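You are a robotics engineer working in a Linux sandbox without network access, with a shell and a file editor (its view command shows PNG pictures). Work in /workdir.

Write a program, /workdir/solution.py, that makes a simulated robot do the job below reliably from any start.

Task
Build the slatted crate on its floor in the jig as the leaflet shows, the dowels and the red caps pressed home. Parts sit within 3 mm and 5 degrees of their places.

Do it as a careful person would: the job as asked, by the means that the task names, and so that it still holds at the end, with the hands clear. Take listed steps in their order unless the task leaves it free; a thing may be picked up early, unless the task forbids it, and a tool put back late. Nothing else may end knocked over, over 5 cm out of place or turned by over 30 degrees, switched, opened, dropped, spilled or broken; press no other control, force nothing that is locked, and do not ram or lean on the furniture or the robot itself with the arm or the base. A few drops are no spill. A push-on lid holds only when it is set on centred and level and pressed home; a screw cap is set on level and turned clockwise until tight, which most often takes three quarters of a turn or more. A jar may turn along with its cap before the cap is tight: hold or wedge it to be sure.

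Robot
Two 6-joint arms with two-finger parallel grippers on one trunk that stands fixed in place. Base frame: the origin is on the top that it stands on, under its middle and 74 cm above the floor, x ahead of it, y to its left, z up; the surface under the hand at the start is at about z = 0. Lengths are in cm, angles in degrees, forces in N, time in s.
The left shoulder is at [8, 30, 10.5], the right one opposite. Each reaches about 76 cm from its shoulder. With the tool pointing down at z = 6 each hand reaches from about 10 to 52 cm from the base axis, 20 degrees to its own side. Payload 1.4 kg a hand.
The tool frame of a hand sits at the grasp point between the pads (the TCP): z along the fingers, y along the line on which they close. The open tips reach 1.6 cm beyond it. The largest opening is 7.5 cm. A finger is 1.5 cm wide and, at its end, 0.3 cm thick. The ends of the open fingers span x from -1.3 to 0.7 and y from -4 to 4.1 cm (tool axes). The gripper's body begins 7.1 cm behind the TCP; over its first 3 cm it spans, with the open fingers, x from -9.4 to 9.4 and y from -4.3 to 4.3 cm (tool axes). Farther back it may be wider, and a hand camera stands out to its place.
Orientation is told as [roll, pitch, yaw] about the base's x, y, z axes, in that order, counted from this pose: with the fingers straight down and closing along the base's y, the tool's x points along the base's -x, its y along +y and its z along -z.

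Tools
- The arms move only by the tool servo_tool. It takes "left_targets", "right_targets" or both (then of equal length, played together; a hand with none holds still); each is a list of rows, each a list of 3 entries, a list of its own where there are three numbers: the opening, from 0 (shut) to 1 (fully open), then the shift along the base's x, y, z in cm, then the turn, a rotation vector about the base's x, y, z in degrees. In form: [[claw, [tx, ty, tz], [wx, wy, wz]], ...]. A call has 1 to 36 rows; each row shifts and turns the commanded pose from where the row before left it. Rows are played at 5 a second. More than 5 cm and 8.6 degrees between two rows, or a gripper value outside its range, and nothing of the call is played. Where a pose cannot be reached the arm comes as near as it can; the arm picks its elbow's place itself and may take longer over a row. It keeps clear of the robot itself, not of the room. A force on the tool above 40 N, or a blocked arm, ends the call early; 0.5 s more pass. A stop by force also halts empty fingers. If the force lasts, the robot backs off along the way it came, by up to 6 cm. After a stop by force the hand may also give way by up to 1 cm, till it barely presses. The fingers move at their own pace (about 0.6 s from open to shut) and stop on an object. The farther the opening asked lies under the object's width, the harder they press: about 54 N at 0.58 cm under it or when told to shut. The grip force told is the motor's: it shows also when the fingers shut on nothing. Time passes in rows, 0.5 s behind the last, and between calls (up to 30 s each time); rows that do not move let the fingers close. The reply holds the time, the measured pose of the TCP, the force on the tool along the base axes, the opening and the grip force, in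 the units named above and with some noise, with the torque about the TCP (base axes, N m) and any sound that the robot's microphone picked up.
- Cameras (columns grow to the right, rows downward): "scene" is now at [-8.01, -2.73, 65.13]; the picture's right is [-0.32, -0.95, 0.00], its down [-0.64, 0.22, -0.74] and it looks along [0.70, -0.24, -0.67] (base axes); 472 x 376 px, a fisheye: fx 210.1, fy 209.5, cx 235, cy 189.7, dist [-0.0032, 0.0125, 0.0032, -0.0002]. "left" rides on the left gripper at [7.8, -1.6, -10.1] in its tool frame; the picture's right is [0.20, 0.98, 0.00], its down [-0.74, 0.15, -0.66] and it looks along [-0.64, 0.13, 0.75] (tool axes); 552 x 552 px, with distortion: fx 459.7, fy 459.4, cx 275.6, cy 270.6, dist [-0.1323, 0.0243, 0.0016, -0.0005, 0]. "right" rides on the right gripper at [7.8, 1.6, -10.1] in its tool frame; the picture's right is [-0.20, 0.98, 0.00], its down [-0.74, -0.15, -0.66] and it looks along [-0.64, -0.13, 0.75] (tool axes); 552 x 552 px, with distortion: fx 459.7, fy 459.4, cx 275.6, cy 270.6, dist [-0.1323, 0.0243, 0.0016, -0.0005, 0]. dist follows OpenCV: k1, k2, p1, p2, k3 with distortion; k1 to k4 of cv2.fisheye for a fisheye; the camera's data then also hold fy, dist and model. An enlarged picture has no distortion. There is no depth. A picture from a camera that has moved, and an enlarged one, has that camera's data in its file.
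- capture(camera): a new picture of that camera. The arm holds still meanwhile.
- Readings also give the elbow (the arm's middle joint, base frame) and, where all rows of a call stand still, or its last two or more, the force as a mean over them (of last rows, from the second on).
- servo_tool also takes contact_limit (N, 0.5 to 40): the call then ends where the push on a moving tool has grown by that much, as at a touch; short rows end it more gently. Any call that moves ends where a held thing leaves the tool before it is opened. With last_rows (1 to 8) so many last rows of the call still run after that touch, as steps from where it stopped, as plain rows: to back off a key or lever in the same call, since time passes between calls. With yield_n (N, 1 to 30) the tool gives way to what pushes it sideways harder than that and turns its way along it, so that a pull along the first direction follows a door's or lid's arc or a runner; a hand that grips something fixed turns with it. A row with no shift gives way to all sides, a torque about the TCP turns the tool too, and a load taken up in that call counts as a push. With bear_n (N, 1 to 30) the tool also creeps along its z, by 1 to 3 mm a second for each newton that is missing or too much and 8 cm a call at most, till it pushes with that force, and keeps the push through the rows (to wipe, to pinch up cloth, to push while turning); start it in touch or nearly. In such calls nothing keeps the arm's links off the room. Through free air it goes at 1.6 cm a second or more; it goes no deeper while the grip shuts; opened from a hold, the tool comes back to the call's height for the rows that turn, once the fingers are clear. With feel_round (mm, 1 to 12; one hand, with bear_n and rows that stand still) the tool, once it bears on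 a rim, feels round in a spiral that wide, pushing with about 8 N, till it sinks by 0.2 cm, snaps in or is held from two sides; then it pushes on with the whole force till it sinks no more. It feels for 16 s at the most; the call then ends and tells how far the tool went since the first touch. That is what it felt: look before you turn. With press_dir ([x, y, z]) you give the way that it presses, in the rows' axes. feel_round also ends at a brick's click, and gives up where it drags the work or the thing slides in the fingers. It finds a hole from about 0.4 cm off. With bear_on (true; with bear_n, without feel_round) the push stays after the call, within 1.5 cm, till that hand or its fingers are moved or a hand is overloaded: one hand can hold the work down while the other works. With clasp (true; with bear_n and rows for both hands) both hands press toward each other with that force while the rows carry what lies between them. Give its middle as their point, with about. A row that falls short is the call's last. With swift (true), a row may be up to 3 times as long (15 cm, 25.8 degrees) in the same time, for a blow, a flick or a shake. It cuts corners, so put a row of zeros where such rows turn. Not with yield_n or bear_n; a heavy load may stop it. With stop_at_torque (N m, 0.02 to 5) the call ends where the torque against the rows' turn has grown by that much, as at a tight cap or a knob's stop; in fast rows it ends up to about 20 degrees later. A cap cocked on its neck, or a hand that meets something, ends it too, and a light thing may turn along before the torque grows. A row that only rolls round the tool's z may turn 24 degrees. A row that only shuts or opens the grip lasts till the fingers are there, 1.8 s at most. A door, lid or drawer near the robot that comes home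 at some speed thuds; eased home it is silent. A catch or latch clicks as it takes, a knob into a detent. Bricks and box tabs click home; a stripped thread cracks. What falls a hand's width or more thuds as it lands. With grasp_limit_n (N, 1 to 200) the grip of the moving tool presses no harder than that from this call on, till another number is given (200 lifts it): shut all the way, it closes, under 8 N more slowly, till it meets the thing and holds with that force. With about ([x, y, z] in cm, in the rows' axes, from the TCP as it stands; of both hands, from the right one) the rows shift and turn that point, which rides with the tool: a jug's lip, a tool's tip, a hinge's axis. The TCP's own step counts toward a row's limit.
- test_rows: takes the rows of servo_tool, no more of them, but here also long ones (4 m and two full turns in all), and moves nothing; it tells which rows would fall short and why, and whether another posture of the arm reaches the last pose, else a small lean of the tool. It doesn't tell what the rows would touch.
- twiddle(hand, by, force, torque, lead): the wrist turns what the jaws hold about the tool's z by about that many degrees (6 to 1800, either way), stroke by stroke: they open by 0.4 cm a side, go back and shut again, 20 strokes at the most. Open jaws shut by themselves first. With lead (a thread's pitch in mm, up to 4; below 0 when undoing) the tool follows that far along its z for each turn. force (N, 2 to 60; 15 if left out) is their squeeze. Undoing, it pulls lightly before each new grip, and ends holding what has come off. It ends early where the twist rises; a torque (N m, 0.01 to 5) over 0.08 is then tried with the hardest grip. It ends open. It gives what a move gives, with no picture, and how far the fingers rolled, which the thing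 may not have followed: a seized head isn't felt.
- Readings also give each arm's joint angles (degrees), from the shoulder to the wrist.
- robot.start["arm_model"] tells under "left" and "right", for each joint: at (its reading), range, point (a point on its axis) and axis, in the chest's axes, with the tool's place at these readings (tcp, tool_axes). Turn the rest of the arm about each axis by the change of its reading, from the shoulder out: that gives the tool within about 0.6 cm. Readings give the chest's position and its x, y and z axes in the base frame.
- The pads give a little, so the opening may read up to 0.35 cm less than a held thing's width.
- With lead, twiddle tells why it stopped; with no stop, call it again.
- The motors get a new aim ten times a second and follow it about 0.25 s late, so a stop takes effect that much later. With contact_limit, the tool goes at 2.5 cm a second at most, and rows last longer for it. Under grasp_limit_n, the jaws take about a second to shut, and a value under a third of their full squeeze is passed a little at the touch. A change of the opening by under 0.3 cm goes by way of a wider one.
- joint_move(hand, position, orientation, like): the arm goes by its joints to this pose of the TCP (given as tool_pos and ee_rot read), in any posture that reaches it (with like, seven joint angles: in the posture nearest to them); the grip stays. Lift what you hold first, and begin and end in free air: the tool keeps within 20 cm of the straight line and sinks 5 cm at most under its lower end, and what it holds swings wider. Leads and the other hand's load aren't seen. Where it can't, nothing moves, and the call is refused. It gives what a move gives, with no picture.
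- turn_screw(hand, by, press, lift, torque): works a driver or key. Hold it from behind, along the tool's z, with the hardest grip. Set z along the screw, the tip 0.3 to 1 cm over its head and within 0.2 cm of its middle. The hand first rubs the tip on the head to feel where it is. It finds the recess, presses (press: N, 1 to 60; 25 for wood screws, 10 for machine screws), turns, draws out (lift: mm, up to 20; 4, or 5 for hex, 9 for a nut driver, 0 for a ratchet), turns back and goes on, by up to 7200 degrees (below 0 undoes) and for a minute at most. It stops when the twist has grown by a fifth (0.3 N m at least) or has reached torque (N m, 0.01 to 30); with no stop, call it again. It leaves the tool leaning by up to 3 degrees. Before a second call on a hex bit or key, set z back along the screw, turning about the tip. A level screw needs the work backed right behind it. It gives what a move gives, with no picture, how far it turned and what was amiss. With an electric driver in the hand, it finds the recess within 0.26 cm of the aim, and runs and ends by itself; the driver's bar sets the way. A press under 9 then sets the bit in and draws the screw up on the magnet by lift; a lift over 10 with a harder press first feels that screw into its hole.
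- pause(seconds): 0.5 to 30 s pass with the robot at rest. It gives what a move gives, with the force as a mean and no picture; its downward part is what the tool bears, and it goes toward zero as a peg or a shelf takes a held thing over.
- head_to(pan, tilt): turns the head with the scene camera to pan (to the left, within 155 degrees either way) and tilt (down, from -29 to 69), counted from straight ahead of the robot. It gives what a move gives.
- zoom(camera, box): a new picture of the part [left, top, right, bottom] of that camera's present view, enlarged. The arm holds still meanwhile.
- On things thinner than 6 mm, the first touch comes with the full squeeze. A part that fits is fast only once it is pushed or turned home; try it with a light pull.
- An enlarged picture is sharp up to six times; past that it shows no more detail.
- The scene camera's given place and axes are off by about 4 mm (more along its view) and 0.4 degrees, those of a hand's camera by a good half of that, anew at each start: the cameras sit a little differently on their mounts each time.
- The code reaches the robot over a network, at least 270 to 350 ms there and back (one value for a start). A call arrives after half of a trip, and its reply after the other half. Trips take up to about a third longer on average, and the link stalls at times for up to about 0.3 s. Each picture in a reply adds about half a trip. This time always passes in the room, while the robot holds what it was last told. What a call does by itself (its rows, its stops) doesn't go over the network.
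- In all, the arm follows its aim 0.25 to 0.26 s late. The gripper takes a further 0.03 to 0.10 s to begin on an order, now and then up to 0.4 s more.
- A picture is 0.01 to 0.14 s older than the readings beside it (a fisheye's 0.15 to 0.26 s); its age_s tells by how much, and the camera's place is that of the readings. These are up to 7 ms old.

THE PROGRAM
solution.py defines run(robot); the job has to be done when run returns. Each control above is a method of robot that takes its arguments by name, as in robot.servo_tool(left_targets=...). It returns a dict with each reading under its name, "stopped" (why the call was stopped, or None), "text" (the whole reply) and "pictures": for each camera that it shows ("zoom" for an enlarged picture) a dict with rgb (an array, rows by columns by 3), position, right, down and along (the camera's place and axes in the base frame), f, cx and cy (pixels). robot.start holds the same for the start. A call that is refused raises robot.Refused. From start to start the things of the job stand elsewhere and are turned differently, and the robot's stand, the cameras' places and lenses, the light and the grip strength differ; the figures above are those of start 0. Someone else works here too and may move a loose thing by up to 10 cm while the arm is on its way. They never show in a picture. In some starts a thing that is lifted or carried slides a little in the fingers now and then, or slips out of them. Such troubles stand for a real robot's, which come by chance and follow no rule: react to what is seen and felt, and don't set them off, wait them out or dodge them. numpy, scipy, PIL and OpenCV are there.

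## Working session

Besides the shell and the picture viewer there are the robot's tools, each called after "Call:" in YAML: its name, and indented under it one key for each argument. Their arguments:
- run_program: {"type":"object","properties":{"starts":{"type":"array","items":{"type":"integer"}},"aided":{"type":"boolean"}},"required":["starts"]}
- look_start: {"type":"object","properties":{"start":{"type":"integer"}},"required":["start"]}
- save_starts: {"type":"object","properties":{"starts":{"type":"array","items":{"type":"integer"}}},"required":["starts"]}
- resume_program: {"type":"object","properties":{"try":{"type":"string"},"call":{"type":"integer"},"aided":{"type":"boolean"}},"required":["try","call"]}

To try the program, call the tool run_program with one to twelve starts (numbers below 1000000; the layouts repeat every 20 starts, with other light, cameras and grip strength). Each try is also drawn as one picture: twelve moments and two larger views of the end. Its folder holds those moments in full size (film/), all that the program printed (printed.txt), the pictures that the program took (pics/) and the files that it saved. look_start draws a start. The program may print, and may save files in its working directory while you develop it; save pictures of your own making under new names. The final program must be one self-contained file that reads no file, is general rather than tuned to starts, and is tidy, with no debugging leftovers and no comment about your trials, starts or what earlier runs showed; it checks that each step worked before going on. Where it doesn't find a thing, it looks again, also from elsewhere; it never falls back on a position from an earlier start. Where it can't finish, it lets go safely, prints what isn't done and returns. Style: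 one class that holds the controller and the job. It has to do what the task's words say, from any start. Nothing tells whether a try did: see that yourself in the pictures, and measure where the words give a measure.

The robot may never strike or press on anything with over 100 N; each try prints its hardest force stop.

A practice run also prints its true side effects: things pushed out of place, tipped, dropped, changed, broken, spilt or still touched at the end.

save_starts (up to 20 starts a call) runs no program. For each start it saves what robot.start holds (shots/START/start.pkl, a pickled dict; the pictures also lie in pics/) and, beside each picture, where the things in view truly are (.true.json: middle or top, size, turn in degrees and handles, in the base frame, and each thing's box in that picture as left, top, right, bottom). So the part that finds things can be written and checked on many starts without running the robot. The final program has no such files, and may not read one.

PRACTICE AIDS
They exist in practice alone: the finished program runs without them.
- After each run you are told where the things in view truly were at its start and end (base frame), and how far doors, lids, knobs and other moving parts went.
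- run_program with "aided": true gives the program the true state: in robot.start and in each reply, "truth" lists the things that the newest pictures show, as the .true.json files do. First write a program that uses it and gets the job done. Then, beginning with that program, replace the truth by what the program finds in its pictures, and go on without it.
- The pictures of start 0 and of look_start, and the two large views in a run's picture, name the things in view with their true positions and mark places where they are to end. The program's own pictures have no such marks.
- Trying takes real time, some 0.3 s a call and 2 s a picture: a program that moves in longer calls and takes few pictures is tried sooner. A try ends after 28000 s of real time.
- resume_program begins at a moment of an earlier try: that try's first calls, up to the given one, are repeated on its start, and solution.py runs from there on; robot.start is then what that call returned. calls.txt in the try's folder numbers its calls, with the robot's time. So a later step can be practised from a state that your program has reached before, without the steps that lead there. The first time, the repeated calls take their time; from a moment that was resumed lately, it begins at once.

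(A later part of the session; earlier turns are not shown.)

```bash
cd /workdir && wc -l src/*
```

```text
   307 src/a_geo.py
   128 src/b_parts.py
   158 src/c_vis.py
   285 src/d_map.py
    71 src/e_grips.py
   255 src/k_model.py
   191 src/l_move.py
   271 src/m_look.py
   210 src/n_handle.py
    96 src/o_mend.py
   292 src/p_job.py
    78 src/z_dev.py
  2342 total
```

```bash
cd /workdir && cat src/k_model.py src/l_move.py
```

```text
# ---------------------------------------------------------------- the controller and the job

FOOT_TILT = -1.0 * DEG
OFFSET_SPREAD = np.array([0.45, 0.4, 0.5, 2.6, 1.5, 2.7]) * DEG
SAG = np.array([0, 0.012, 0.0, 0.033, 0.06, 0.07]) * DEG          # per cm of the hand's lever
SAG_SPREAD = np.array([0, 0.006, 0.008, 0.02, 0.025, 0.08]) * DEG
BACKLASH = np.array([-0.16, -0.02, 0, 0, -0.09, -0.04]) * DEG
WOBBLE_SPREAD = np.array([0.09, 0.04, 0.05, 0.09, 0.09, 0.09]) * DEG
LEAST_STEP = np.array([0.04, 0.05, 0.06, 0.08, 0.1, 0.13]) * DEG
JOINT_REACH = np.array([40, 40, 35, 25, 20, 14])                  # about how far each joint swings things
PARKED = np.array([-110, 32, 30, 80, 90, 0]) * DEG
TURNED_IN = np.array([39, 34, 33, 79, 90, 0]) * DEG
CALIBRATION_POSES = [(40, 30, 22, 0, 18), (60, 24, 20, 55, 8), (20, 22, 20, 70, 10),
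                     (-5, 20, 20, -75, 5), (10, 33, 21, -45, 22), (-45, 17, 20, 10, -3)]
DETOURS = np.array([[0, -5, 0, 0, 0, 0], [0, -12, 0, 0, 0, 0], [0, -25, 0, 0, 0, 0], [0, -10, 8, 0, 0, 0],
                    [0, -25, 15, 0, 0, 0], [0, -6, -10, 5, 0, 0], [0, -15, -25, 10, 0, 0]]) * DEG
UNCHARTED = balls_at(np.r_[lattice((12, -90, 10), (60, 90, 10), 4), lattice((54, -90, 14), (54, 90, 30), 4)], 3.0)
APPROACHES = [(0, 6.5, 0), (0, 5, 0), (1.5, 5.5, 6), (3, 5, 0), (2, 5, 12), (5, 3, 0), (0, 3.5, 0), (4, 4, 8)]
LOST = 4                                                          # so many pictures in a row miss a lost part
HOVER, BITE, RAISED, LOWEST_HOLD = 0.27, 0.42, 1.2, 6.2


class CrateBuilder:
    def __init__(self, robot):
        self.robot = robot
        self.reading = robot.start
        self.state, self.covariance = np.zeros(0), np.zeros((0, 0))
        self.frames = []
        self.arms = {hand: self.new_arm(hand) for hand in SIDE}
        self.head = self.new_frame(None, np.eye(4), 0, 0)
        self.head.wide_view = make_view(robot.start["pictures"]["scene"])
        self.head.camera = self.new_frame(self.head, np.eye(4), (0.3, 0.3, 0.5), 0.45 * DEG)
        self.things, self.lost = [], []
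        self.floor = None
        self.fixtures = [block((-99, -199, -9), (99, 199, -0.6))]
        self.furniture = stand_balls()
        self.clutter = UNCHARTED
        self.unsafe = None
        self.album, self.chart = [], new_chart()
        self.watcher = None
        self.cache = {}
        self.dowels, self.caps = {}, {}
        self.chance = np.random.default_rng(0)

    # ------------------------------------------------------------ the model of the scene

    def new_state(self, spread, mean=0.0):
        at = slice(len(self.state), len(self.state) + len(spread))
        self.state = np.r_[self.state, mean + np.zeros(len(spread))]
        self.covariance = np.pad(self.covariance, (0, len(spread)))
        self.covariance[at, at] = np.diag(np.square(spread))
        return at

    def new_frame(self, parent, T, shift, angle):
        frame = Record(at=self.new_state(np.zeros(6)), parent=parent, T=T.copy(), hand=None, table=None)
        self.loosen(frame, shift, angle)
        self.frames.append(frame)
        return frame

    def new_arm(self, hand):
        """An arm as it truly stands; under `told` it is as its motors take it to be."""
        start, told = self.told_pose(hand), Record(hand=hand, parent=Record(T=pose(p=FOOT[hand])))
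        foot = self.new_frame(None, hinge(1, FOOT_TILT, FOOT[hand]), (2, 1, 0.5), (0.25 * DEG, 0.45 * DEG, 0))
        arm = Record(hand=hand, told=told, parent=foot, q=joints_for(told, start), sense=np.zeros(6), command=start,
                     opening=FULL_GAP, gap=FULL_GAP, bias=np.zeros(6), load=None, width=0.0)
        arm.at = self.new_state(np.r_[OFFSET_SPREAD, SAG_SPREAD, np.full(6, 0.04 * DEG), WOBBLE_SPREAD],
                                np.r_[np.zeros(6), SAG, BACKLASH, np.zeros(6)])
        arm.camera = self.new_frame(arm, CAMERA_MOUNT[hand], (0.15, 0.15, 0.3), 0.22 * DEG)
        self.pin(arm, None, start, 0.15, 10.0)
        return arm

    def new_thing(self, kind, T, shift, angle):
        thing = self.new_frame(None, T, shift, angle)
        thing.shape, thing.fitted, thing.missed = SHAPES[kind], False, 0
        self.things.append(thing)
        return thing

    def forget(self, thing):
        self.things = [other for other in self.things if other is not thing]
        self.frames = [frame for frame in self.frames if frame is not thing]
        if thing.at.stop == len(self.state):
            rest = slice(thing.at.start)
            self.state, self.covariance = self.state[rest], self.covariance[rest, rest]

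    def loosen(self, frame, shift, angle, anew=False, axes=np.eye(3)):
        """Admits that a frame may have moved this much; anew, it forgets what was known of it."""
        if anew:
            self.covariance[frame.at], self.covariance[:, frame.at] = 0, 0
        root = twist_map(pose(axes)) * np.r_[shift * np.ones(3), angle * np.ones(3)]
        self.covariance[frame.at, frame.at] += root @ root.T

    def attach(self, thing, parent, T, shift, angle):
        """From now on the thing rides with this parent, from the pose T in the base frame."""
        thing.parent, thing.T = parent, inverse(self.where(parent)) @ T
        self.loosen(thing, shift, angle, anew=True, axes=T[:3, :3].T)

    def error_map(self, arm, q, sense):
        """How an arm's part of the state adds to its joint readings."""
        links = link_poses(arm, q)
        weight = levers(arm, links, carry(links[6], (-3, 0, -10)))
        return np.c_[np.eye(6), np.diag(weight), np.diag(sense), np.eye(6)]

    def true_joints(self, arm):
        return arm.q + self.error_map(arm, arm.q, arm.sense) @ self.state[arm.at]

    def where(self, frame):
        """The pose of a thing, a camera or an arm's tool in the base frame."""
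        if frame is None:
            return np.eye(4)
        if frame.hand:
            return tool_pose(frame, self.true_joints(frame))
        return self.where(frame.parent) @ frame.T

    def sensitivity(self, frame):
        """How that pose moves with each number of the state."""
        W = np.zeros((6, len(self.state)))
        while frame is not None:
            if frame.hand:
                twists = joint_twists(frame, link_poses(frame, self.true_joints(frame)))
                W[:, frame.at] = twists @ self.error_map(frame, frame.q, frame.sense)
            else:
                W[:, frame.at] = twist_map(self.where(frame))
            frame = frame.parent
        return W

    def relation(self, frame, origin):
        """A frame's pose as seen from another, its sensitivity to the state, and its covariance."""
        T = self.where(frame)
        H = twist_map(inverse(T)) @ (self.sensitivity(frame) - self.sensitivity(origin))
        return inverse(self.where(origin)) @ T, H, H @ self.covariance @ H.T

    def correct(self, fit, H):
        basis, triangle = np.linalg.qr(fit.rows)
        spread = triangle @ H @ self.covariance
        gain = np.linalg.solve(spread @ (triangle @ H).T + np.eye(6), spread).T
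        self.state += gain @ (basis.T @ fit.target)
        self.covariance -= gain @ spread
        self.covariance = (self.covariance + self.covariance.T) / 2
        for frame in self.frames:
            frame.T = frame.T @ small(self.state[frame.at])
            self.state[frame.at] = 0

    def pin(self, frame, origin, T, shift, angle):
        """Corrects the model by a frame's pose T as seen from another, known within this shift and angle."""
        Y, H, _ = self.relation(frame, origin)
        rows = np.diag(1 / np.repeat([shift, angle], 3))
        self.correct(Record(rows=rows, target=rows @ as_step(inverse(Y) @ T)), H)

    def note_joints(self, arm, q):
        """Takes new joint readings; the farther the arm went, the less its last wobble tells.

        `sense` tells where each motor stands within its gear's play, from -1 to 1.
        """
        play = np.maximum(-self.state[arm.at][12:18], 0.06 * DEG)
        sense = np.clip(arm.sense + (q - arm.q) / play, -1, 1)
        keep = math.exp(-size(q - arm.q) / (25 * DEG))
        wobble = slice(arm.at.stop - 6, arm.at.stop)
        self.state[wobble] *= keep
        self.covariance[wobble] *= keep
        self.covariance[:, wobble] *= keep
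        shaken = 0.2 * np.minimum(play, size(q - arm.q)) * (1 + np.abs(sense - arm.sense) / 2)
        self.covariance[wobble, wobble] += np.diag((1 - keep ** 2) * WOBBLE_SPREAD ** 2 + shaken ** 2)
        arm.q, arm.sense = q, sense

    def told_pose(self, hand):
        R = Rotation.from_euler("xyz", self.reading[hand + "_ee_rot"], degrees=True).as_matrix()
        return pose(R, self.reading[hand + "_tool_pos"]) @ POINT_DOWN

    def robot_screen(self, camera):
        """The arms as a solid, grown enough to cover all that they may hide from this camera."""
        pieces = []
        for hand, arm in self.arms.items():
            links = link_poses(arm, self.true_joints(arm))
            hand_solid = placed(gripper(hand, round(arm.gap, 1)).solid, links[6])
            if camera is arm.camera:
                pieces += [grown(hand_solid[:-2], 0.12), grown(arm_solid(links), 0.8)]
            else:
                pieces += [grown(hand_solid, 0.25), grown(arm_solid(links), 0.8)]
        return np.concatenate(pieces)

    def attend(self, view):
        """Turns to a picture, and frees what was worked out from the last one."""
        if view.camera is self.head.camera:
            self.head.T = view.told
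        if view.cache is not self.cache:
            self.cache.clear()
            self.cache = view.cache

    def solids(self, margin, without=None):
        things = [placed(thing.shape.solid, self.where(thing)) for thing in self.things if thing is not without]
        return grown(np.concatenate(things + self.fixtures), margin)

    def sight(self, view, thing, need=0.25):
        """Corrects the model by what a picture shows of a thing.

        Returns the fit if it was seen, False if it is missing, None if the picture can't tell.
        """
        self.attend(view)
        Y, H, covariance = self.relation(thing, view.camera)
        if not in_frame(view, pixels(view, carry(Y, thing.shape.balls[::5, :3]))).any():
            return None
        screen = placed(np.r_[view.screen, self.solids(0.11, thing)], inverse(self.where(view.camera)))

        def marks_at(Y):
            eye = inverse(Y)[:3, 3]
            marks = shown_marks(view, Y, outline(thing.shape, eye, view.focal[0]), screen)
            return marks[~hidden(thing.shape.solid, eye, marks[:, :3], -0.03)] if thing.shape.edges else marks

        fit = fit_outline(view, Y, covariance, marks_at)
        if fit is None:
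            return None
        seen = fit.support > need + 2 / len(fit.marks) and fit.surprise < 30
        seen = seen and (thing.fitted or ends_agree(thing.shape, fit))
        if seen:
            self.correct(fit, H)
            self.update_view(view)
        view.fits.append((thing, Y, Record(step=fit.step, marks=fit.marks[:, :3].astype(np.float16), hits=fit.hits.astype(np.float16), support=fit.support, surprise=fit.surprise), seen))  #DEV
        return fit if seen else False if len(fit.marks) > 28 else None

    def update_view(self, view):
        T = self.where(view.camera)
        if view.camera.parent.hand:
            view.screen = placed(view.screen, T @ inverse(view.T))
        view.T = T

    def register(self, view):
        """Places a camera roughly, by all things in its picture at once. False if they don't fit."""
        self.attend(view)
        Y, H, covariance = self.relation(self.floor, view.camera)

        def marks_at(Y):
            lines = []
            for thing in self.things:
                T = inverse(self.floor.T) @ self.where(thing)
                lines += [np.c_[carry(T, line[:, :3]), line[:, 3:] @ T[:3, :3].T]
                          for line in outline(thing.shape, inverse(Y @ T)[:3, 3], view.focal[0])]
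            return shown_marks(view, Y, lines, placed(view.screen, inverse(view.T)))

        fit = fit_outline(view, Y, covariance, marks_at)
        if fit is None or fit.support < 0.5 or len(fit.marks) < 80:
            return False
        self.correct(Record(rows=fit.rows / 12, target=fit.target / 12), H)
        self.update_view(view)
        return True

    def sight_fingers(self, view, arm):
        """Places a hand's camera by the tips of its open fingers."""
        Y, H, covariance = self.relation(arm, arm.camera)
        fit = fit_outline(view, Y, covariance, lambda Y: shown_marks(view, Y, finger_outline(), view.screen[:0]))
        if fit.support > 0.4:
            self.correct(fit, H)
            view.T = self.where(view.camera)
            view.screen = self.robot_screen(view.camera)

    # ------------------------------------------------------------ moving the arms

    def ask(self, control, **arguments):
        try:
            reply = getattr(self.robot, control)(**arguments)
        except self.robot.Refused as refusal:
            raise RuntimeError(f"{control} was refused: {refusal}") from None
        if "left_tool_pos" in reply:
            self.reading = reply
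        return reply

    def read_arm(self, arm):
        q = joints_for(arm.told, self.told_pose(arm.hand))
        self.note_joints(arm, np.delete(self.reading[arm.hand + "_joint angles"], 2) * DEG if q is None else q)
        arm.gap = self.reading[arm.hand + "_finger_gap"]

    def play(self, arm, commands):
        """Sends commanded poses as rows and returns the replies' text. A call that is cut short is a setback."""
        text = ""
        for first in range(0, len(commands), 36):
            rows = []
            for T in commands[first:first + 36]:
                spin = turn_vector(T[:3, :3] @ arm.command[:3, :3].T) / DEG
                rows.append([arm.opening / FULL_GAP, (T - arm.command)[:3, 3].tolist(), spin.tolist()])
                arm.command = T
            reply = self.ask("servo_tool", **{arm.hand + "_targets": rows})
            self.read_arm(arm)
            text += reply["text"]
            if reply["stopped"] or "approached as far" in text:
                arm.command = self.told_pose(arm.hand)
                raise RuntimeError(f"the {arm.hand} arm stopped ({reply['stopped'] or 'out of reach'})")
        return text

    def set_fingers(self, arm, opening):
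        arm.opening = min(opening, FULL_GAP)
        self.play(arm, [arm.command] * 2)

    def follow(self, arm, path, learn=0.15):
        """Goes through true joint angles, one set a row, and learns this share of what the joints miss at the end.

        A moving joint is led by its play and friction. One that rests is held in the middle of both.
        """
        last, sense, commands = self.true_joints(arm), np.zeros(6), []
        for q in path:
            going = np.abs(q - last) > LEAST_STEP
            sense, last = np.where(going, np.sign(q - last), sense), np.where(going, q, last)
            aim = q - self.error_map(arm, q, sense) @ self.state[arm.at]
            commands.append(tool_pose(arm.told, aim + arm.bias + FRICTION_LAG * sense))
        text = self.play(arm, commands + 2 * commands[-1:])
        self.moves.append((arm.hand, len(path), learn, self.n, sense, aim, aim + arm.bias + FRICTION_LAG * sense, arm.q))  #DEV
        arm.bias += learn * np.abs(sense) * np.clip(aim - arm.q, -0.3 * DEG, 0.3 * DEG)
        return text

    def glide(self, arm, T, pace=1.0, learn=0.15):
        """Moves the tool straight to a pose, by about this many cm a row, easing in at the end."""
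        poses = straight(self.where(arm), T, pace, 3 * pace * DEG)
        if len(poses) > 1 and pace > 0.5:
            poses[-1:] = straight(poses[-2], T, pace / 2.5)
        path = [joints_for(arm, U) for U in poses]
        if any(q is None or joint_room(q) < 0 for q in path):
            raise RuntimeError(f"the {arm.hand} arm can't get there")
        return self.follow(arm, path, learn)

    def nudge(self, arm, point, target, learn=0.3):
        """Takes a point of the tool frame to a target close by. The soft wrist rests; the stiff joints do it."""
        q = self.true_joints(arm)
        links = link_poses(arm, q)
        twists, here = joint_twists(arm, links)[:, :3], carry(links[6], point)
        step = np.r_[np.linalg.solve(twists[:3] + np.cross(twists[3:].T, here).T, target - here), 0, 0, 0]
        return self.follow(arm, np.linspace(q, q + step, int(size(target - here) / 0.3) + 2)[1:], learn)

    def settle(self, arm, point, target, tolerance=0.045):
        for _ in range(5):
            if size((target - carry(self.where(arm), point)) * [1, 1, 0.4]) < tolerance:
                break
            self.nudge(arm, point, target)

    def travel(self, arm, goal, opening=None):
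        """Goes to joint angles by a path that is clear of everything, if need be after parking the other arm."""
        opening = arm.opening if opening is None else opening
        gap = arm.gap if arm.load else max(arm.gap, opening)
        self.make_way(arm, [goal])
        stations = self.route(arm, goal, gap)
        if stations is None and goal is not PARKED:
            self.park(self.arms[OTHER[arm.hand]])
            stations = self.route(arm, goal, gap, 60)
        if stations is None:
            raise RuntimeError(f"no clear path for the {arm.hand} arm")
        path = np.concatenate([np.linspace(a, b, 30, endpoint=False) for a, b in zip(stations, stations[1:])] + [[goal]])
        poses = np.array([tool_pose(arm, q) for q in path])
        steps = np.array([as_step(inverse(A) @ B) for A, B in zip(poses, poses[1:])])
        rows = np.maximum(size(steps[:, :3]) / 3.8, size(steps[:, 3:]) / (6.5 * DEG)) * (1.25 if arm.load else 1)
        passed = np.r_[0, np.cumsum(rows)]
        from_bend = np.abs(passed[1:, None] - rows[:, None] / 2 - passed[::30]).min(1)
        clock = np.r_[0, np.cumsum(rows / np.clip(np.sqrt(from_bend / 2), 0.12, 1))]
        ticks = np.linspace(0, clock[-1], int(clock[-1]) + 2)[1:]
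        arm.opening = opening
        self.follow(arm, np.array([np.interp(ticks, clock, angles) for angles in path.T]).T)

    def park(self, arm):
        if not self.is_parked(arm):
            self.travel(arm, PARKED)

    def is_parked(self, arm):
        return size(self.true_joints(arm) - PARKED) < 8 * DEG

    def make_way(self, arm, postures):
        """Parks the other arm if it would be close to this one in any of these postures."""
        other = self.arms[OTHER[arm.hand]]
        balls = arm_balls(other, link_poses(other, self.true_joints(other)))
        for q in postures:
            links = link_poses(arm, q)
            solid = [arm_solid(links), placed(gripper(arm.hand, FULL_GAP).solid, links[6])]
            solid += [placed(arm.load.shape.solid, links[6] @ arm.load.T)] if arm.load else []
            if clearance(np.concatenate(solid), balls) < 3:
                self.park(other)
                break

    # ------------------------------------------------------------ room to move

    def obstacles(self, *without):
        """Balls on everything that stands on the table, but for these things and what the hands hold."""
        standing = [thing for thing in self.things
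                    if not any(thing is other for other in (*without, *(arm.load for arm in self.arms.values())))]
        parts = [carry_balls(self.where(thing), thing.shape.balls) for thing in standing]
        return np.concatenate(parts + [self.furniture, self.clutter])

    def room(self, arm, q, gap, balls, load=None):
        """The least clearance of an arm and its load; parts far from the fingertips count as bigger."""
        links = link_poses(arm, q)
        tool, body = links[6], gripper(arm.hand, round(gap, 1))
        own = np.r_[balls_at(carry(links[1], np.outer(np.arange(0, 26, 3.5), EZ)), 3.3),
                    balls_at(carry(links[2], np.outer((0.1, 0.3, 0.5), FOREARM_END)), 4.0)]
        offset = balls[:, :3] - carry(tool, (0, 0, -7))
        distance = np.sqrt(np.einsum("ij,ij->i", offset, offset)) - balls[:, 3]
        solid = placed(np.r_[body.solid[:6], grown(body.solid[6:], 0.3)], tool)
        gaps = [carry(tool, body.tips)[:, 2].min() + 0.2, carry(tool, body.bulges)[:, 2].min() - 0.4,
                clearance(solid, np.r_[own, balls[distance < 15]]),
                clearance(arm_solid(links)[2:], balls[(balls[:, 2] > 7.5) & (distance < 45)]) - 0.6]
        if load is not None:
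            gaps += [carry(tool @ load.T, load.shape.hull)[:, 2].min() + 0.5,
                     clearance(placed(load.shape.solid, tool @ load.T), np.r_[own, balls[distance < 26]])]
        return min(gaps)

    def posture(self, arm, T, gaps, balls, margin=0.3, load=None):
        """The joint angles for a tool pose, if it is in reach and clear with the fingers at each of these gaps."""
        q = joints_for(arm, T)
        if q is None or joint_room(q) < 2.5 * DEG or any(self.room(arm, q, g, balls, load) < margin for g in gaps):
            return None
        return q

    def route(self, arm, goal, gap, guesses=15):
        """Joint angles to pass through on the shortest clear way; near its ends less room will do."""
        other = self.arms[OTHER[arm.hand]]
        balls = arm_balls(other, link_poses(other, self.true_joints(other))) + [0, 0, 0, 1]
        balls, start = np.r_[self.obstacles(), balls], self.true_joints(arm)
        ends = [(q, self.room(arm, q, gap, balls, arm.load) - 0.2) for q in (start, goal)]

        def spare_room(q):
            wanted = min([2.0] + [room + 0.07 * size((q - end) * JOINT_REACH) for end, room in ends])
            return self.room(arm, q, gap, balls, arm.load) - wanted

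        def clear(a, b):
            length, gone = size((b - a) * JOINT_REACH), 0.0
            while gone < length:
                spare = spare_room(a + (b - a) * gone / length)
                if spare < 0:
                    return False
                gone += 0.7 + 0.7 * min(spare, 3)
            return True

        mix = self.chance.uniform(-0.2, 1.2, (guesses, 1)).clip(0, 1)
        guessed = start + mix * (goal - start) + self.chance.normal((0, -12, -10, 5, 0, 0), 14, (guesses, 6)) * DEG
        between = np.r_[start + DETOURS, goal + DETOURS, guessed].clip(JOINT_MIN + 3 * DEG, JOINT_MAX - 3 * DEG)
        nodes = np.array([start, goal] + [q for q in between if spare_room(q) > 0])
        lengths, checked = size((nodes[:, None] - nodes) * JOINT_REACH) + 8, set()
        while True:
            distance, onward = dijkstra(lengths, indices=1, return_predecessors=True)
            if np.isinf(distance[0]):
                return None
            way = [0]
            while way[-1] != 1:
                way.append(onward[way[-1]])
            for a, b in zip(way, way[1:]):
                if (a, b) not in checked and not clear(nodes[a], nodes[b]):
                    lengths[a, b] = lengths[b, a] = 0
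                    break
                checked.add((a, b))
            else:
                return nodes[way]
```

```bash
cd /workdir && cat src/n_handle.py src/o_mend.py
```

```text
    # ------------------------------------------------------------ picking up and putting down

    def way_out(self, arm, T, moves, gap, balls, margin):
        """The first of these moves (inward, up) that takes the tool clear from a pose; the pose it ends in."""
        inward = unit((FOOT[arm.hand] - T[:3, 3]) * [1, 1, 0])
        for back, up, tilt in moves:
            end = pose(turn(np.cross(EZ, inward) * tilt * DEG) @ T[:3, :3], T[:3, 3] + back * inward + up * EZ)
            if self.posture(arm, end, [gap], balls, margin) is not None and all(
                    self.posture(arm, U, [gap], balls, 0.15) is not None for U in straight(T, end, 1.2)[:-1]):
                return end
        return None

    def plan_pick(self, arm, thing, hold, scene, skews=(0,)):
        """The cheapest way for an arm to get this hold on a thing where it lies, or None."""
        shape, options = thing.shape, []
        for cost, T in grasps(shape, self.where(thing), hold, skews):
            q = self.posture(arm, T, [], None)
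            if q is not None:
                options.append((cost + strain(q) / 2, T))
        width = width_of(shape)
        for cost, T in sorted(options, key=lambda entry: entry[0]):
            if self.posture(arm, T, [width], scene.others, 0.25) is None:
                continue
            across = np.abs(T[:3, 1] @ self.where(thing)[:3, :3])
            gaps = [7.0] if shape.reach and across[0] > 0.1 else [3.6] if across[2] > 0.07 else [4.4, 3.6]
            for gap in gaps:
                if self.posture(arm, T, [gap], scene.all, 0.25) is not None:
                    above = self.way_out(arm, T, APPROACHES, gap, scene.all, 1.1)
                    lifts = [(0, RACK_TOP + 0.6 - self.where(thing)[2, 3], 0)] if shape.name == "dowel" else APPROACHES
                    lift = None if above is None else self.way_out(arm, T, lifts, width, scene.others, 0.3)
                    if lift is not None:
                        return Record(cost=cost, arm=arm, thing=thing, gap=gap, above=above, lift=lift, grasp=T)
        return None

    def plan_place(self, arm, shape, hold, goal, balls):
        """The best pose like the goal at which an arm with this hold can work, with its cost; or None."""
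        options = []
        for T in alike(shape, goal.T):
            postures = [self.posture(arm, shifted(T, rise * EZ) @ hold, [], None) for rise in goal.rises]
            if all(q is not None for q in postures):
                options.append((max(strain(q) for q in postures), T, postures))
        for cost, T, postures in sorted(options, key=lambda entry: entry[0]):
            if all(self.room(arm, q, width_of(shape) + extra, balls) > 0.2 for q in postures for extra in (0, 1)):
                return cost, T
        return None

    def plan_fetch(self, things, goal=None, skews=(0,)):
        """The cheapest pick of one of these things; with a goal, one whose hold also serves there."""
        best = None
        for thing in things:
            scene = Record(all=self.obstacles(), others=self.obstacles(thing))
            for arm, (cost, hold) in itertools.product(self.arms.values(), holds(thing.shape)):
                if size(self.where(thing)[:3, 3] - FOOT[arm.hand]) > 74 or (best and cost >= best.cost):
                    continue
                place = self.plan_place(arm, thing.shape, hold, goal, scene.others) if goal else (0.0,)
                if place is None or (best and cost + place[0] >= best.cost):
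                    continue
                pick = self.plan_pick(arm, thing, hold, scene, skews)
                if pick is not None:
                    pick.cost += cost + place[0]
                    best = pick if best is None or pick.cost < best.cost else best
        return best

    def loosen_lying(self, thing, shift, angle):
        if thing.shape.name == "dowel":
            self.loosen(thing, (shift / 5, shift / 5, 0), (angle, angle, 0))
        else:
            self.loosen(thing, (shift, shift, 0), (0, 0, angle), axes=self.where(thing)[:3, :3].T)

    def pick(self, plan, lift=True):
        """Looks at the thing from close by, grips it, lifts it, and sees how it lies in the fingers."""
        arm, thing = plan.arm, plan.thing
        planned = self.where(thing)
        self.make_way(arm, [joints_for(arm, T) for T in (plan.above, plan.grasp, plan.lift)])
        self.travel(arm, joints_for(arm, plan.above), plan.gap)
        view = self.hand_view(arm)
        self.study(view, thing)
        self.loosen_lying(thing, 0.15, DEG)
        seen = self.sight(view, thing, 0.35)
        if not seen:
            self.loosen_lying(thing, 0.6, 3 * DEG)
            seen = self.sight(view, thing, 0.4) or self.sight(self.scene_view(planned[:3, 3], 15), thing, 0.4)
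        if not seen:
            thing.missed = LOST
            raise RuntimeError(f"the {thing.shape.name} isn't where it was")
        change = self.where(thing) @ inverse(planned)
        if size((change @ plan.grasp - plan.grasp)[:3, 3]) > 1.0:
            raise RuntimeError(f"the {thing.shape.name} has moved")
        grasp = change @ plan.grasp
        self.glide(arm, straight(change @ plan.above, grasp, 2.0)[0])
        self.glide(arm, grasp)
        self.settle(arm, EZ, carry(grasp, EZ), 0.08)
        self.grip(arm, thing)
        if lift:
            self.glide(arm, change @ plan.lift, 0.8)
            self.check_load(arm)

    def grip(self, arm, thing):
        """Shuts the fingers on a thing, which centres it between the pads and squares it to them."""
        self.set_fingers(arm, 0.0)
        if abs(arm.gap + 0.12 - width_of(thing.shape)) > 0.3:
            self.set_fingers(arm, 0.0)
        if abs(arm.gap + 0.12 - width_of(thing.shape)) > 0.3:
            thing.missed = LOST
            raise RuntimeError(f"the fingers didn't close on the {thing.shape.name}")
        tool = self.where(arm)
        T = inverse(tool) @ self.where(thing)
        across = T[:3, 1] * np.sign(T[1, 1]) if thing.shape.reach else unit(EY - T[:3, 2] * T[1, 2])
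        axis = np.cross(across, EY)
        pivot = EZ + across * ((T[:3, 3] - EZ) @ across)
        R = turn(unit(axis) * math.asin(size(axis)))
        T = pose(R, pivot * [1, 0, 1] - R @ pivot) @ T
        self.attach(thing, arm, tool @ T, 0.03, 0.7 * DEG)
        arm.load, arm.width, thing.missed = thing, width_of(thing.shape), 0
        self.loosen_load(arm, 0.12, 1.5 * DEG)

    def loosen_load(self, arm, shift, angle):
        """A held thing can slide along the pads and turn about the line between them."""
        self.loosen(arm.load, (shift, 0.003, shift), (angle / 15, angle, angle / 15), axes=arm.load.T[:3, :3].T)

    def check_load(self, arm):
        """Makes sure that the hand still has its load and finds its pose in the fingers; returns the picture."""
        thing = arm.load
        if arm.gap < width_of(thing.shape) - 0.5:
            raise RuntimeError(f"the {thing.shape.name} slipped out of the fingers")
        view = self.hand_view(arm)
        for shift, angle in ((0.03, 0.4), (0.4, 4), (1.2, 12)):
            self.loosen_load(arm, shift, angle * DEG)
            if self.sight(view, thing, 0.3) is not False:
                return view
        raise RuntimeError(f"the {thing.shape.name} lies askew in the fingers")

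    def release(self, arm, parent, T, shift, angle):
        """Opens the fingers a little; the thing is then expected at the pose T."""
        thing, arm.load = arm.load, None
        self.attach(thing, parent, T, shift, angle)
        self.set_fingers(arm, width_of(thing.shape) + 1.0)

    def withdraw(self, arm):
        """Opens the fingers as far as there is room and takes the hand straight out from the work."""
        balls, q, T = self.obstacles(), self.true_joints(arm), self.where(arm)
        gap = max((arm.opening, 3.8, 4.6), key=lambda gap: round(self.room(arm, q, gap, balls), 1) + gap / 100)
        if gap > arm.opening + 0.3:
            self.set_fingers(arm, gap)
        for margin in (1.0, 0.3):
            out = self.way_out(arm, T, APPROACHES, arm.opening, balls, margin)
            if out is not None:
                break
        else:
            out = tool_pose(arm, q + DETOURS[0])
        self.make_way(arm, [joints_for(arm, out)])
        self.glide(arm, out, 1.2, learn=0)

    def fetch(self, kind, goal):
        """Gets a part of this kind in hand, held so that it can go to the goal, by way of the table if need be."""
        for _ in range(4):
            plan = self.plan_fetch(self.loose(kind), goal) or self.plan_fetch(self.loose(kind))
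            plan = plan or self.plan_fetch(self.loose(kind), skews=(-32, -20, 20, 32))
            if plan is None:
                raise RuntimeError(f"no {kind} can be reached")
            self.pick(plan)
            if self.plan_place(plan.arm, plan.thing.shape, inverse(plan.thing.T), goal, self.obstacles()):
                return plan.arm
            self.set_down(plan.arm, goal)
        raise RuntimeError(f"no hold on the {kind} serves")

    def bare_spots(self, shape):
        """Poses in which a part can lie on the bare table with room round it."""
        balls = self.obstacles()
        taken = KDTree(np.r_[balls[balls[:, 2] < 8, :2], self.unsafe[:, :2]])
        line = np.outer(np.linspace(-1, 1, 9), (shape.reach + 0.8) * EX)
        spots, found = lattice((9, -66, 0), (54, 66, 0), 3.0) - shape.hull[:, 2].min() * EZ, []
        for yaw in np.arange(0, 180, 22.5 if shape.reach else 180) * DEG:
            room = taken.query((spots[:, None] + carry(hinge(2, yaw), line))[..., :2])[0].min(1)
            found += [(max(0.0, 5.5 - r), hinge(2, yaw, p)) for p, r in zip(spots, room) if r > 3.4]
        return found

    def set_down(self, arm, goal=None):
        """Lays the load on the table, where possible so that it can be picked from there for the goal."""
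        thing, hand, balls = arm.load, arm.hand, self.obstacles()
        taker = self.nearest_arms(goal.T[:3, 3])[0].hand if goal else hand
        held, best, tried = thing.T, None, 0

        def rank(entry):
            p = entry[1][:3, 3]
            radial = abs(unit(p - FOOT[taker]) @ entry[1][:3, 0])
            return 3 * entry[0] + abs(size(p - FOOT[taker]) - 34) + abs(size(p - FOOT[hand]) - 36) / 2 - 6 * radial

        for _, spot in sorted(self.bare_spots(thing.shape), key=rank):
            place = self.plan_place(arm, thing.shape, inverse(held), Record(T=spot, rises=(4.5, 0.3)), balls)
            if place is None:
                continue
            thing.parent, thing.T, arm.load = None, spot, None
            plan = goal and self.plan_fetch([thing], goal)
            thing.parent, thing.T, arm.load = arm, held, thing
            cost, tried = plan.cost if plan else 99, tried + 1
            best = (cost, place[1]) if best is None or cost < best[0] else best
            if goal is None or best[0] < 2 + tried / 3 or tried > 30:
                break
        if best is None:
            raise RuntimeError(f"there is no room to put the {thing.shape.name} down")
        spot = best[1]
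        self.make_way(arm, [joints_for(arm, spot @ inverse(held))])
        self.travel(arm, joints_for(arm, shifted(spot, 4.5 * EZ) @ inverse(held)))
        self.study(self.check_load(arm), thing)
        self.glide(arm, shifted(spot, 0.08 * EZ) @ inverse(thing.T), 0.8, learn=0)
        self.release(arm, None, spot, (0.3, 0.3, 0.01), (0.001, 0.001, 2 * DEG))
        self.withdraw(arm)
        self.study(self.hand_view(arm))

    # ------------------------------------------------------------ mending what went wrong

    def recover(self):
        """Takes both hands clear of the work, and finds the parts again that aren't where they were."""
        for arm in self.arms.values():
            self.free_hand(arm)
        for thing in [thing for thing in self.things if thing.missed >= LOST]:
            self.lost.append((thing.shape.name, self.where(thing)))
            self.forget(thing)
        while self.lost:
            self.locate(*self.lost[0])
            self.lost.pop(0)

    def free_hand(self, arm):
        thing = arm.load
        if thing and arm.gap < arm.width - 0.5:
            print(f"A {thing.shape.name} part slipped from the {arm.hand} hand.")
            self.attach(thing, None, self.where(thing), 0, 0)
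            arm.load, thing.missed = None, LOST
        if arm.load:
            self.raise_load(arm)
            if thing.shape.name != "dowel":
                self.set_down(arm)
            return
        if arm.opening == 0:
            self.set_fingers(arm, arm.gap + 1.0)
        if self.room(arm, self.true_joints(arm), arm.gap, self.obstacles()) < 0.9:
            self.withdraw(arm)

    def raise_load(self, arm):
        """Lifts the load straight up until it is clear of everything."""
        T, balls = self.where(arm), self.obstacles()
        for rise in range(14):
            if self.posture(arm, shifted(T, rise * EZ), [arm.gap], balls, 0.6, arm.load) is not None:
                self.glide(arm, shifted(T, rise * EZ), 0.4, learn=0)
                return

    def locate(self, kind, last):
        """Finds a part again near its last known pose, however it lies now, by pictures from several sides."""
        centre, clutter = last[:3, 3] * [1, 1, 0], self.clutter
        self.clutter = np.r_[clutter, balls_at(centre + lattice((-20, -20, 3), (20, 20, 3), 4), 2.8)]
        try:
            for arm in self.arms.values():
                self.park(arm)
            views = [self.study(self.scene_view(centre, 26))]
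            for attempt in range(8):
                arm = self.nearest_arms(centre)[attempt % 4 // 2]
                self.park(self.arms[OTHER[arm.hand]])
                guesses = self.guess_poses(kind, centre, 18 + 3 * attempt, views)
                aim = guesses[0][:3, 3] if guesses and attempt % 4 < 3 else centre
                area = aim * [1, 1, 0] + lattice((-9, -9, 2), (9, 9, 2), 4.5)
                seen_from = heading(aim - views[-1].T[:3, 3])
                if not arm.load and self.post(arm, area, (26, 33, 42), (40, 55, 70), seen_from):
                    views.append(self.study(self.hand_view(arm)))
                    if self.enter_best(kind, [last] + self.guess_poses(kind, centre, 18 + 3 * attempt, views), views):
                        return
        finally:
            self.clutter = clutter
        raise RuntimeError(f"a {kind} part can't be found again")

    def guess_poses(self, kind, centre, spread, views):
        """Poses in which a part would explain patches of its colour that no known thing explains."""
        shape, solids = SHAPES[kind], self.solids(0.2)
        low = centre + (-spread, -spread, 0.5)
        cells = np.stack(np.mgrid[:4 * spread, :4 * spread, :28], -1)
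        points = low + 0.5 * cells
        raised = KDTree(self.furniture[:, :2]).query(points[:, :, 0, :2])[0][..., None]
        open_air = points[..., 2] < np.maximum(4.2, 22 - 1.5 * raised)
        votes = np.full(open_air.shape, -2.0 * len(views))
        votes[open_air] = sum(colour_votes(view, shape.colour, points[open_air], solids) for view in views)
        return [T for middle, axis in likely_axes(votes, shape) for T in poses_along(shape, low + 0.5 * middle, axis)]

    def enter_best(self, kind, guesses, views):
        """Enters a part at the guess whose outline fits best in the newest hand picture and the scene's."""
        trials = []
        for T in guesses:
            kept = self.state.copy(), self.covariance.copy(), [frame.T for frame in self.frames]
            thing = self.new_thing(kind, T, 0.4, (9 * DEG, 2.5 * DEG, 2.5 * DEG) if SHAPES[kind].reach else 4 * DEG)
            fits = [self.sight(view, thing, 0.4) for view in (views[-1], views[0])]
            if fits[0] and fits[1] is not False and (fits[1] or len(views) > 2):
                worth = sum((fit.hits - 0.45).sum() for fit in fits if fit)
                trials.append((worth, thing.T))
            self.forget(thing)
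            self.state, self.covariance = kept[:2]
            for frame, before in zip(self.frames, kept[2]):
                frame.T = before
        for worth, T in sorted(trials, key=lambda trial: -trial[0]):
            balls = carry_balls(T, SHAPES[kind].balls)
            self.say("  located", kind, worth, T[:3, 3], T[:3, 0], T[:3, 2], clearance(self.solids(0.0), balls))  #DEV
            if worth > 3 and -1.05 < clearance(self.solids(0.0), balls) < 1.0:
                thing = self.new_thing(kind, tidied(SHAPES[kind], T), 0.15, DEG)
                self.sight(views[-1], thing)
                self.sight(views[0], thing)
                return True
        return False
```

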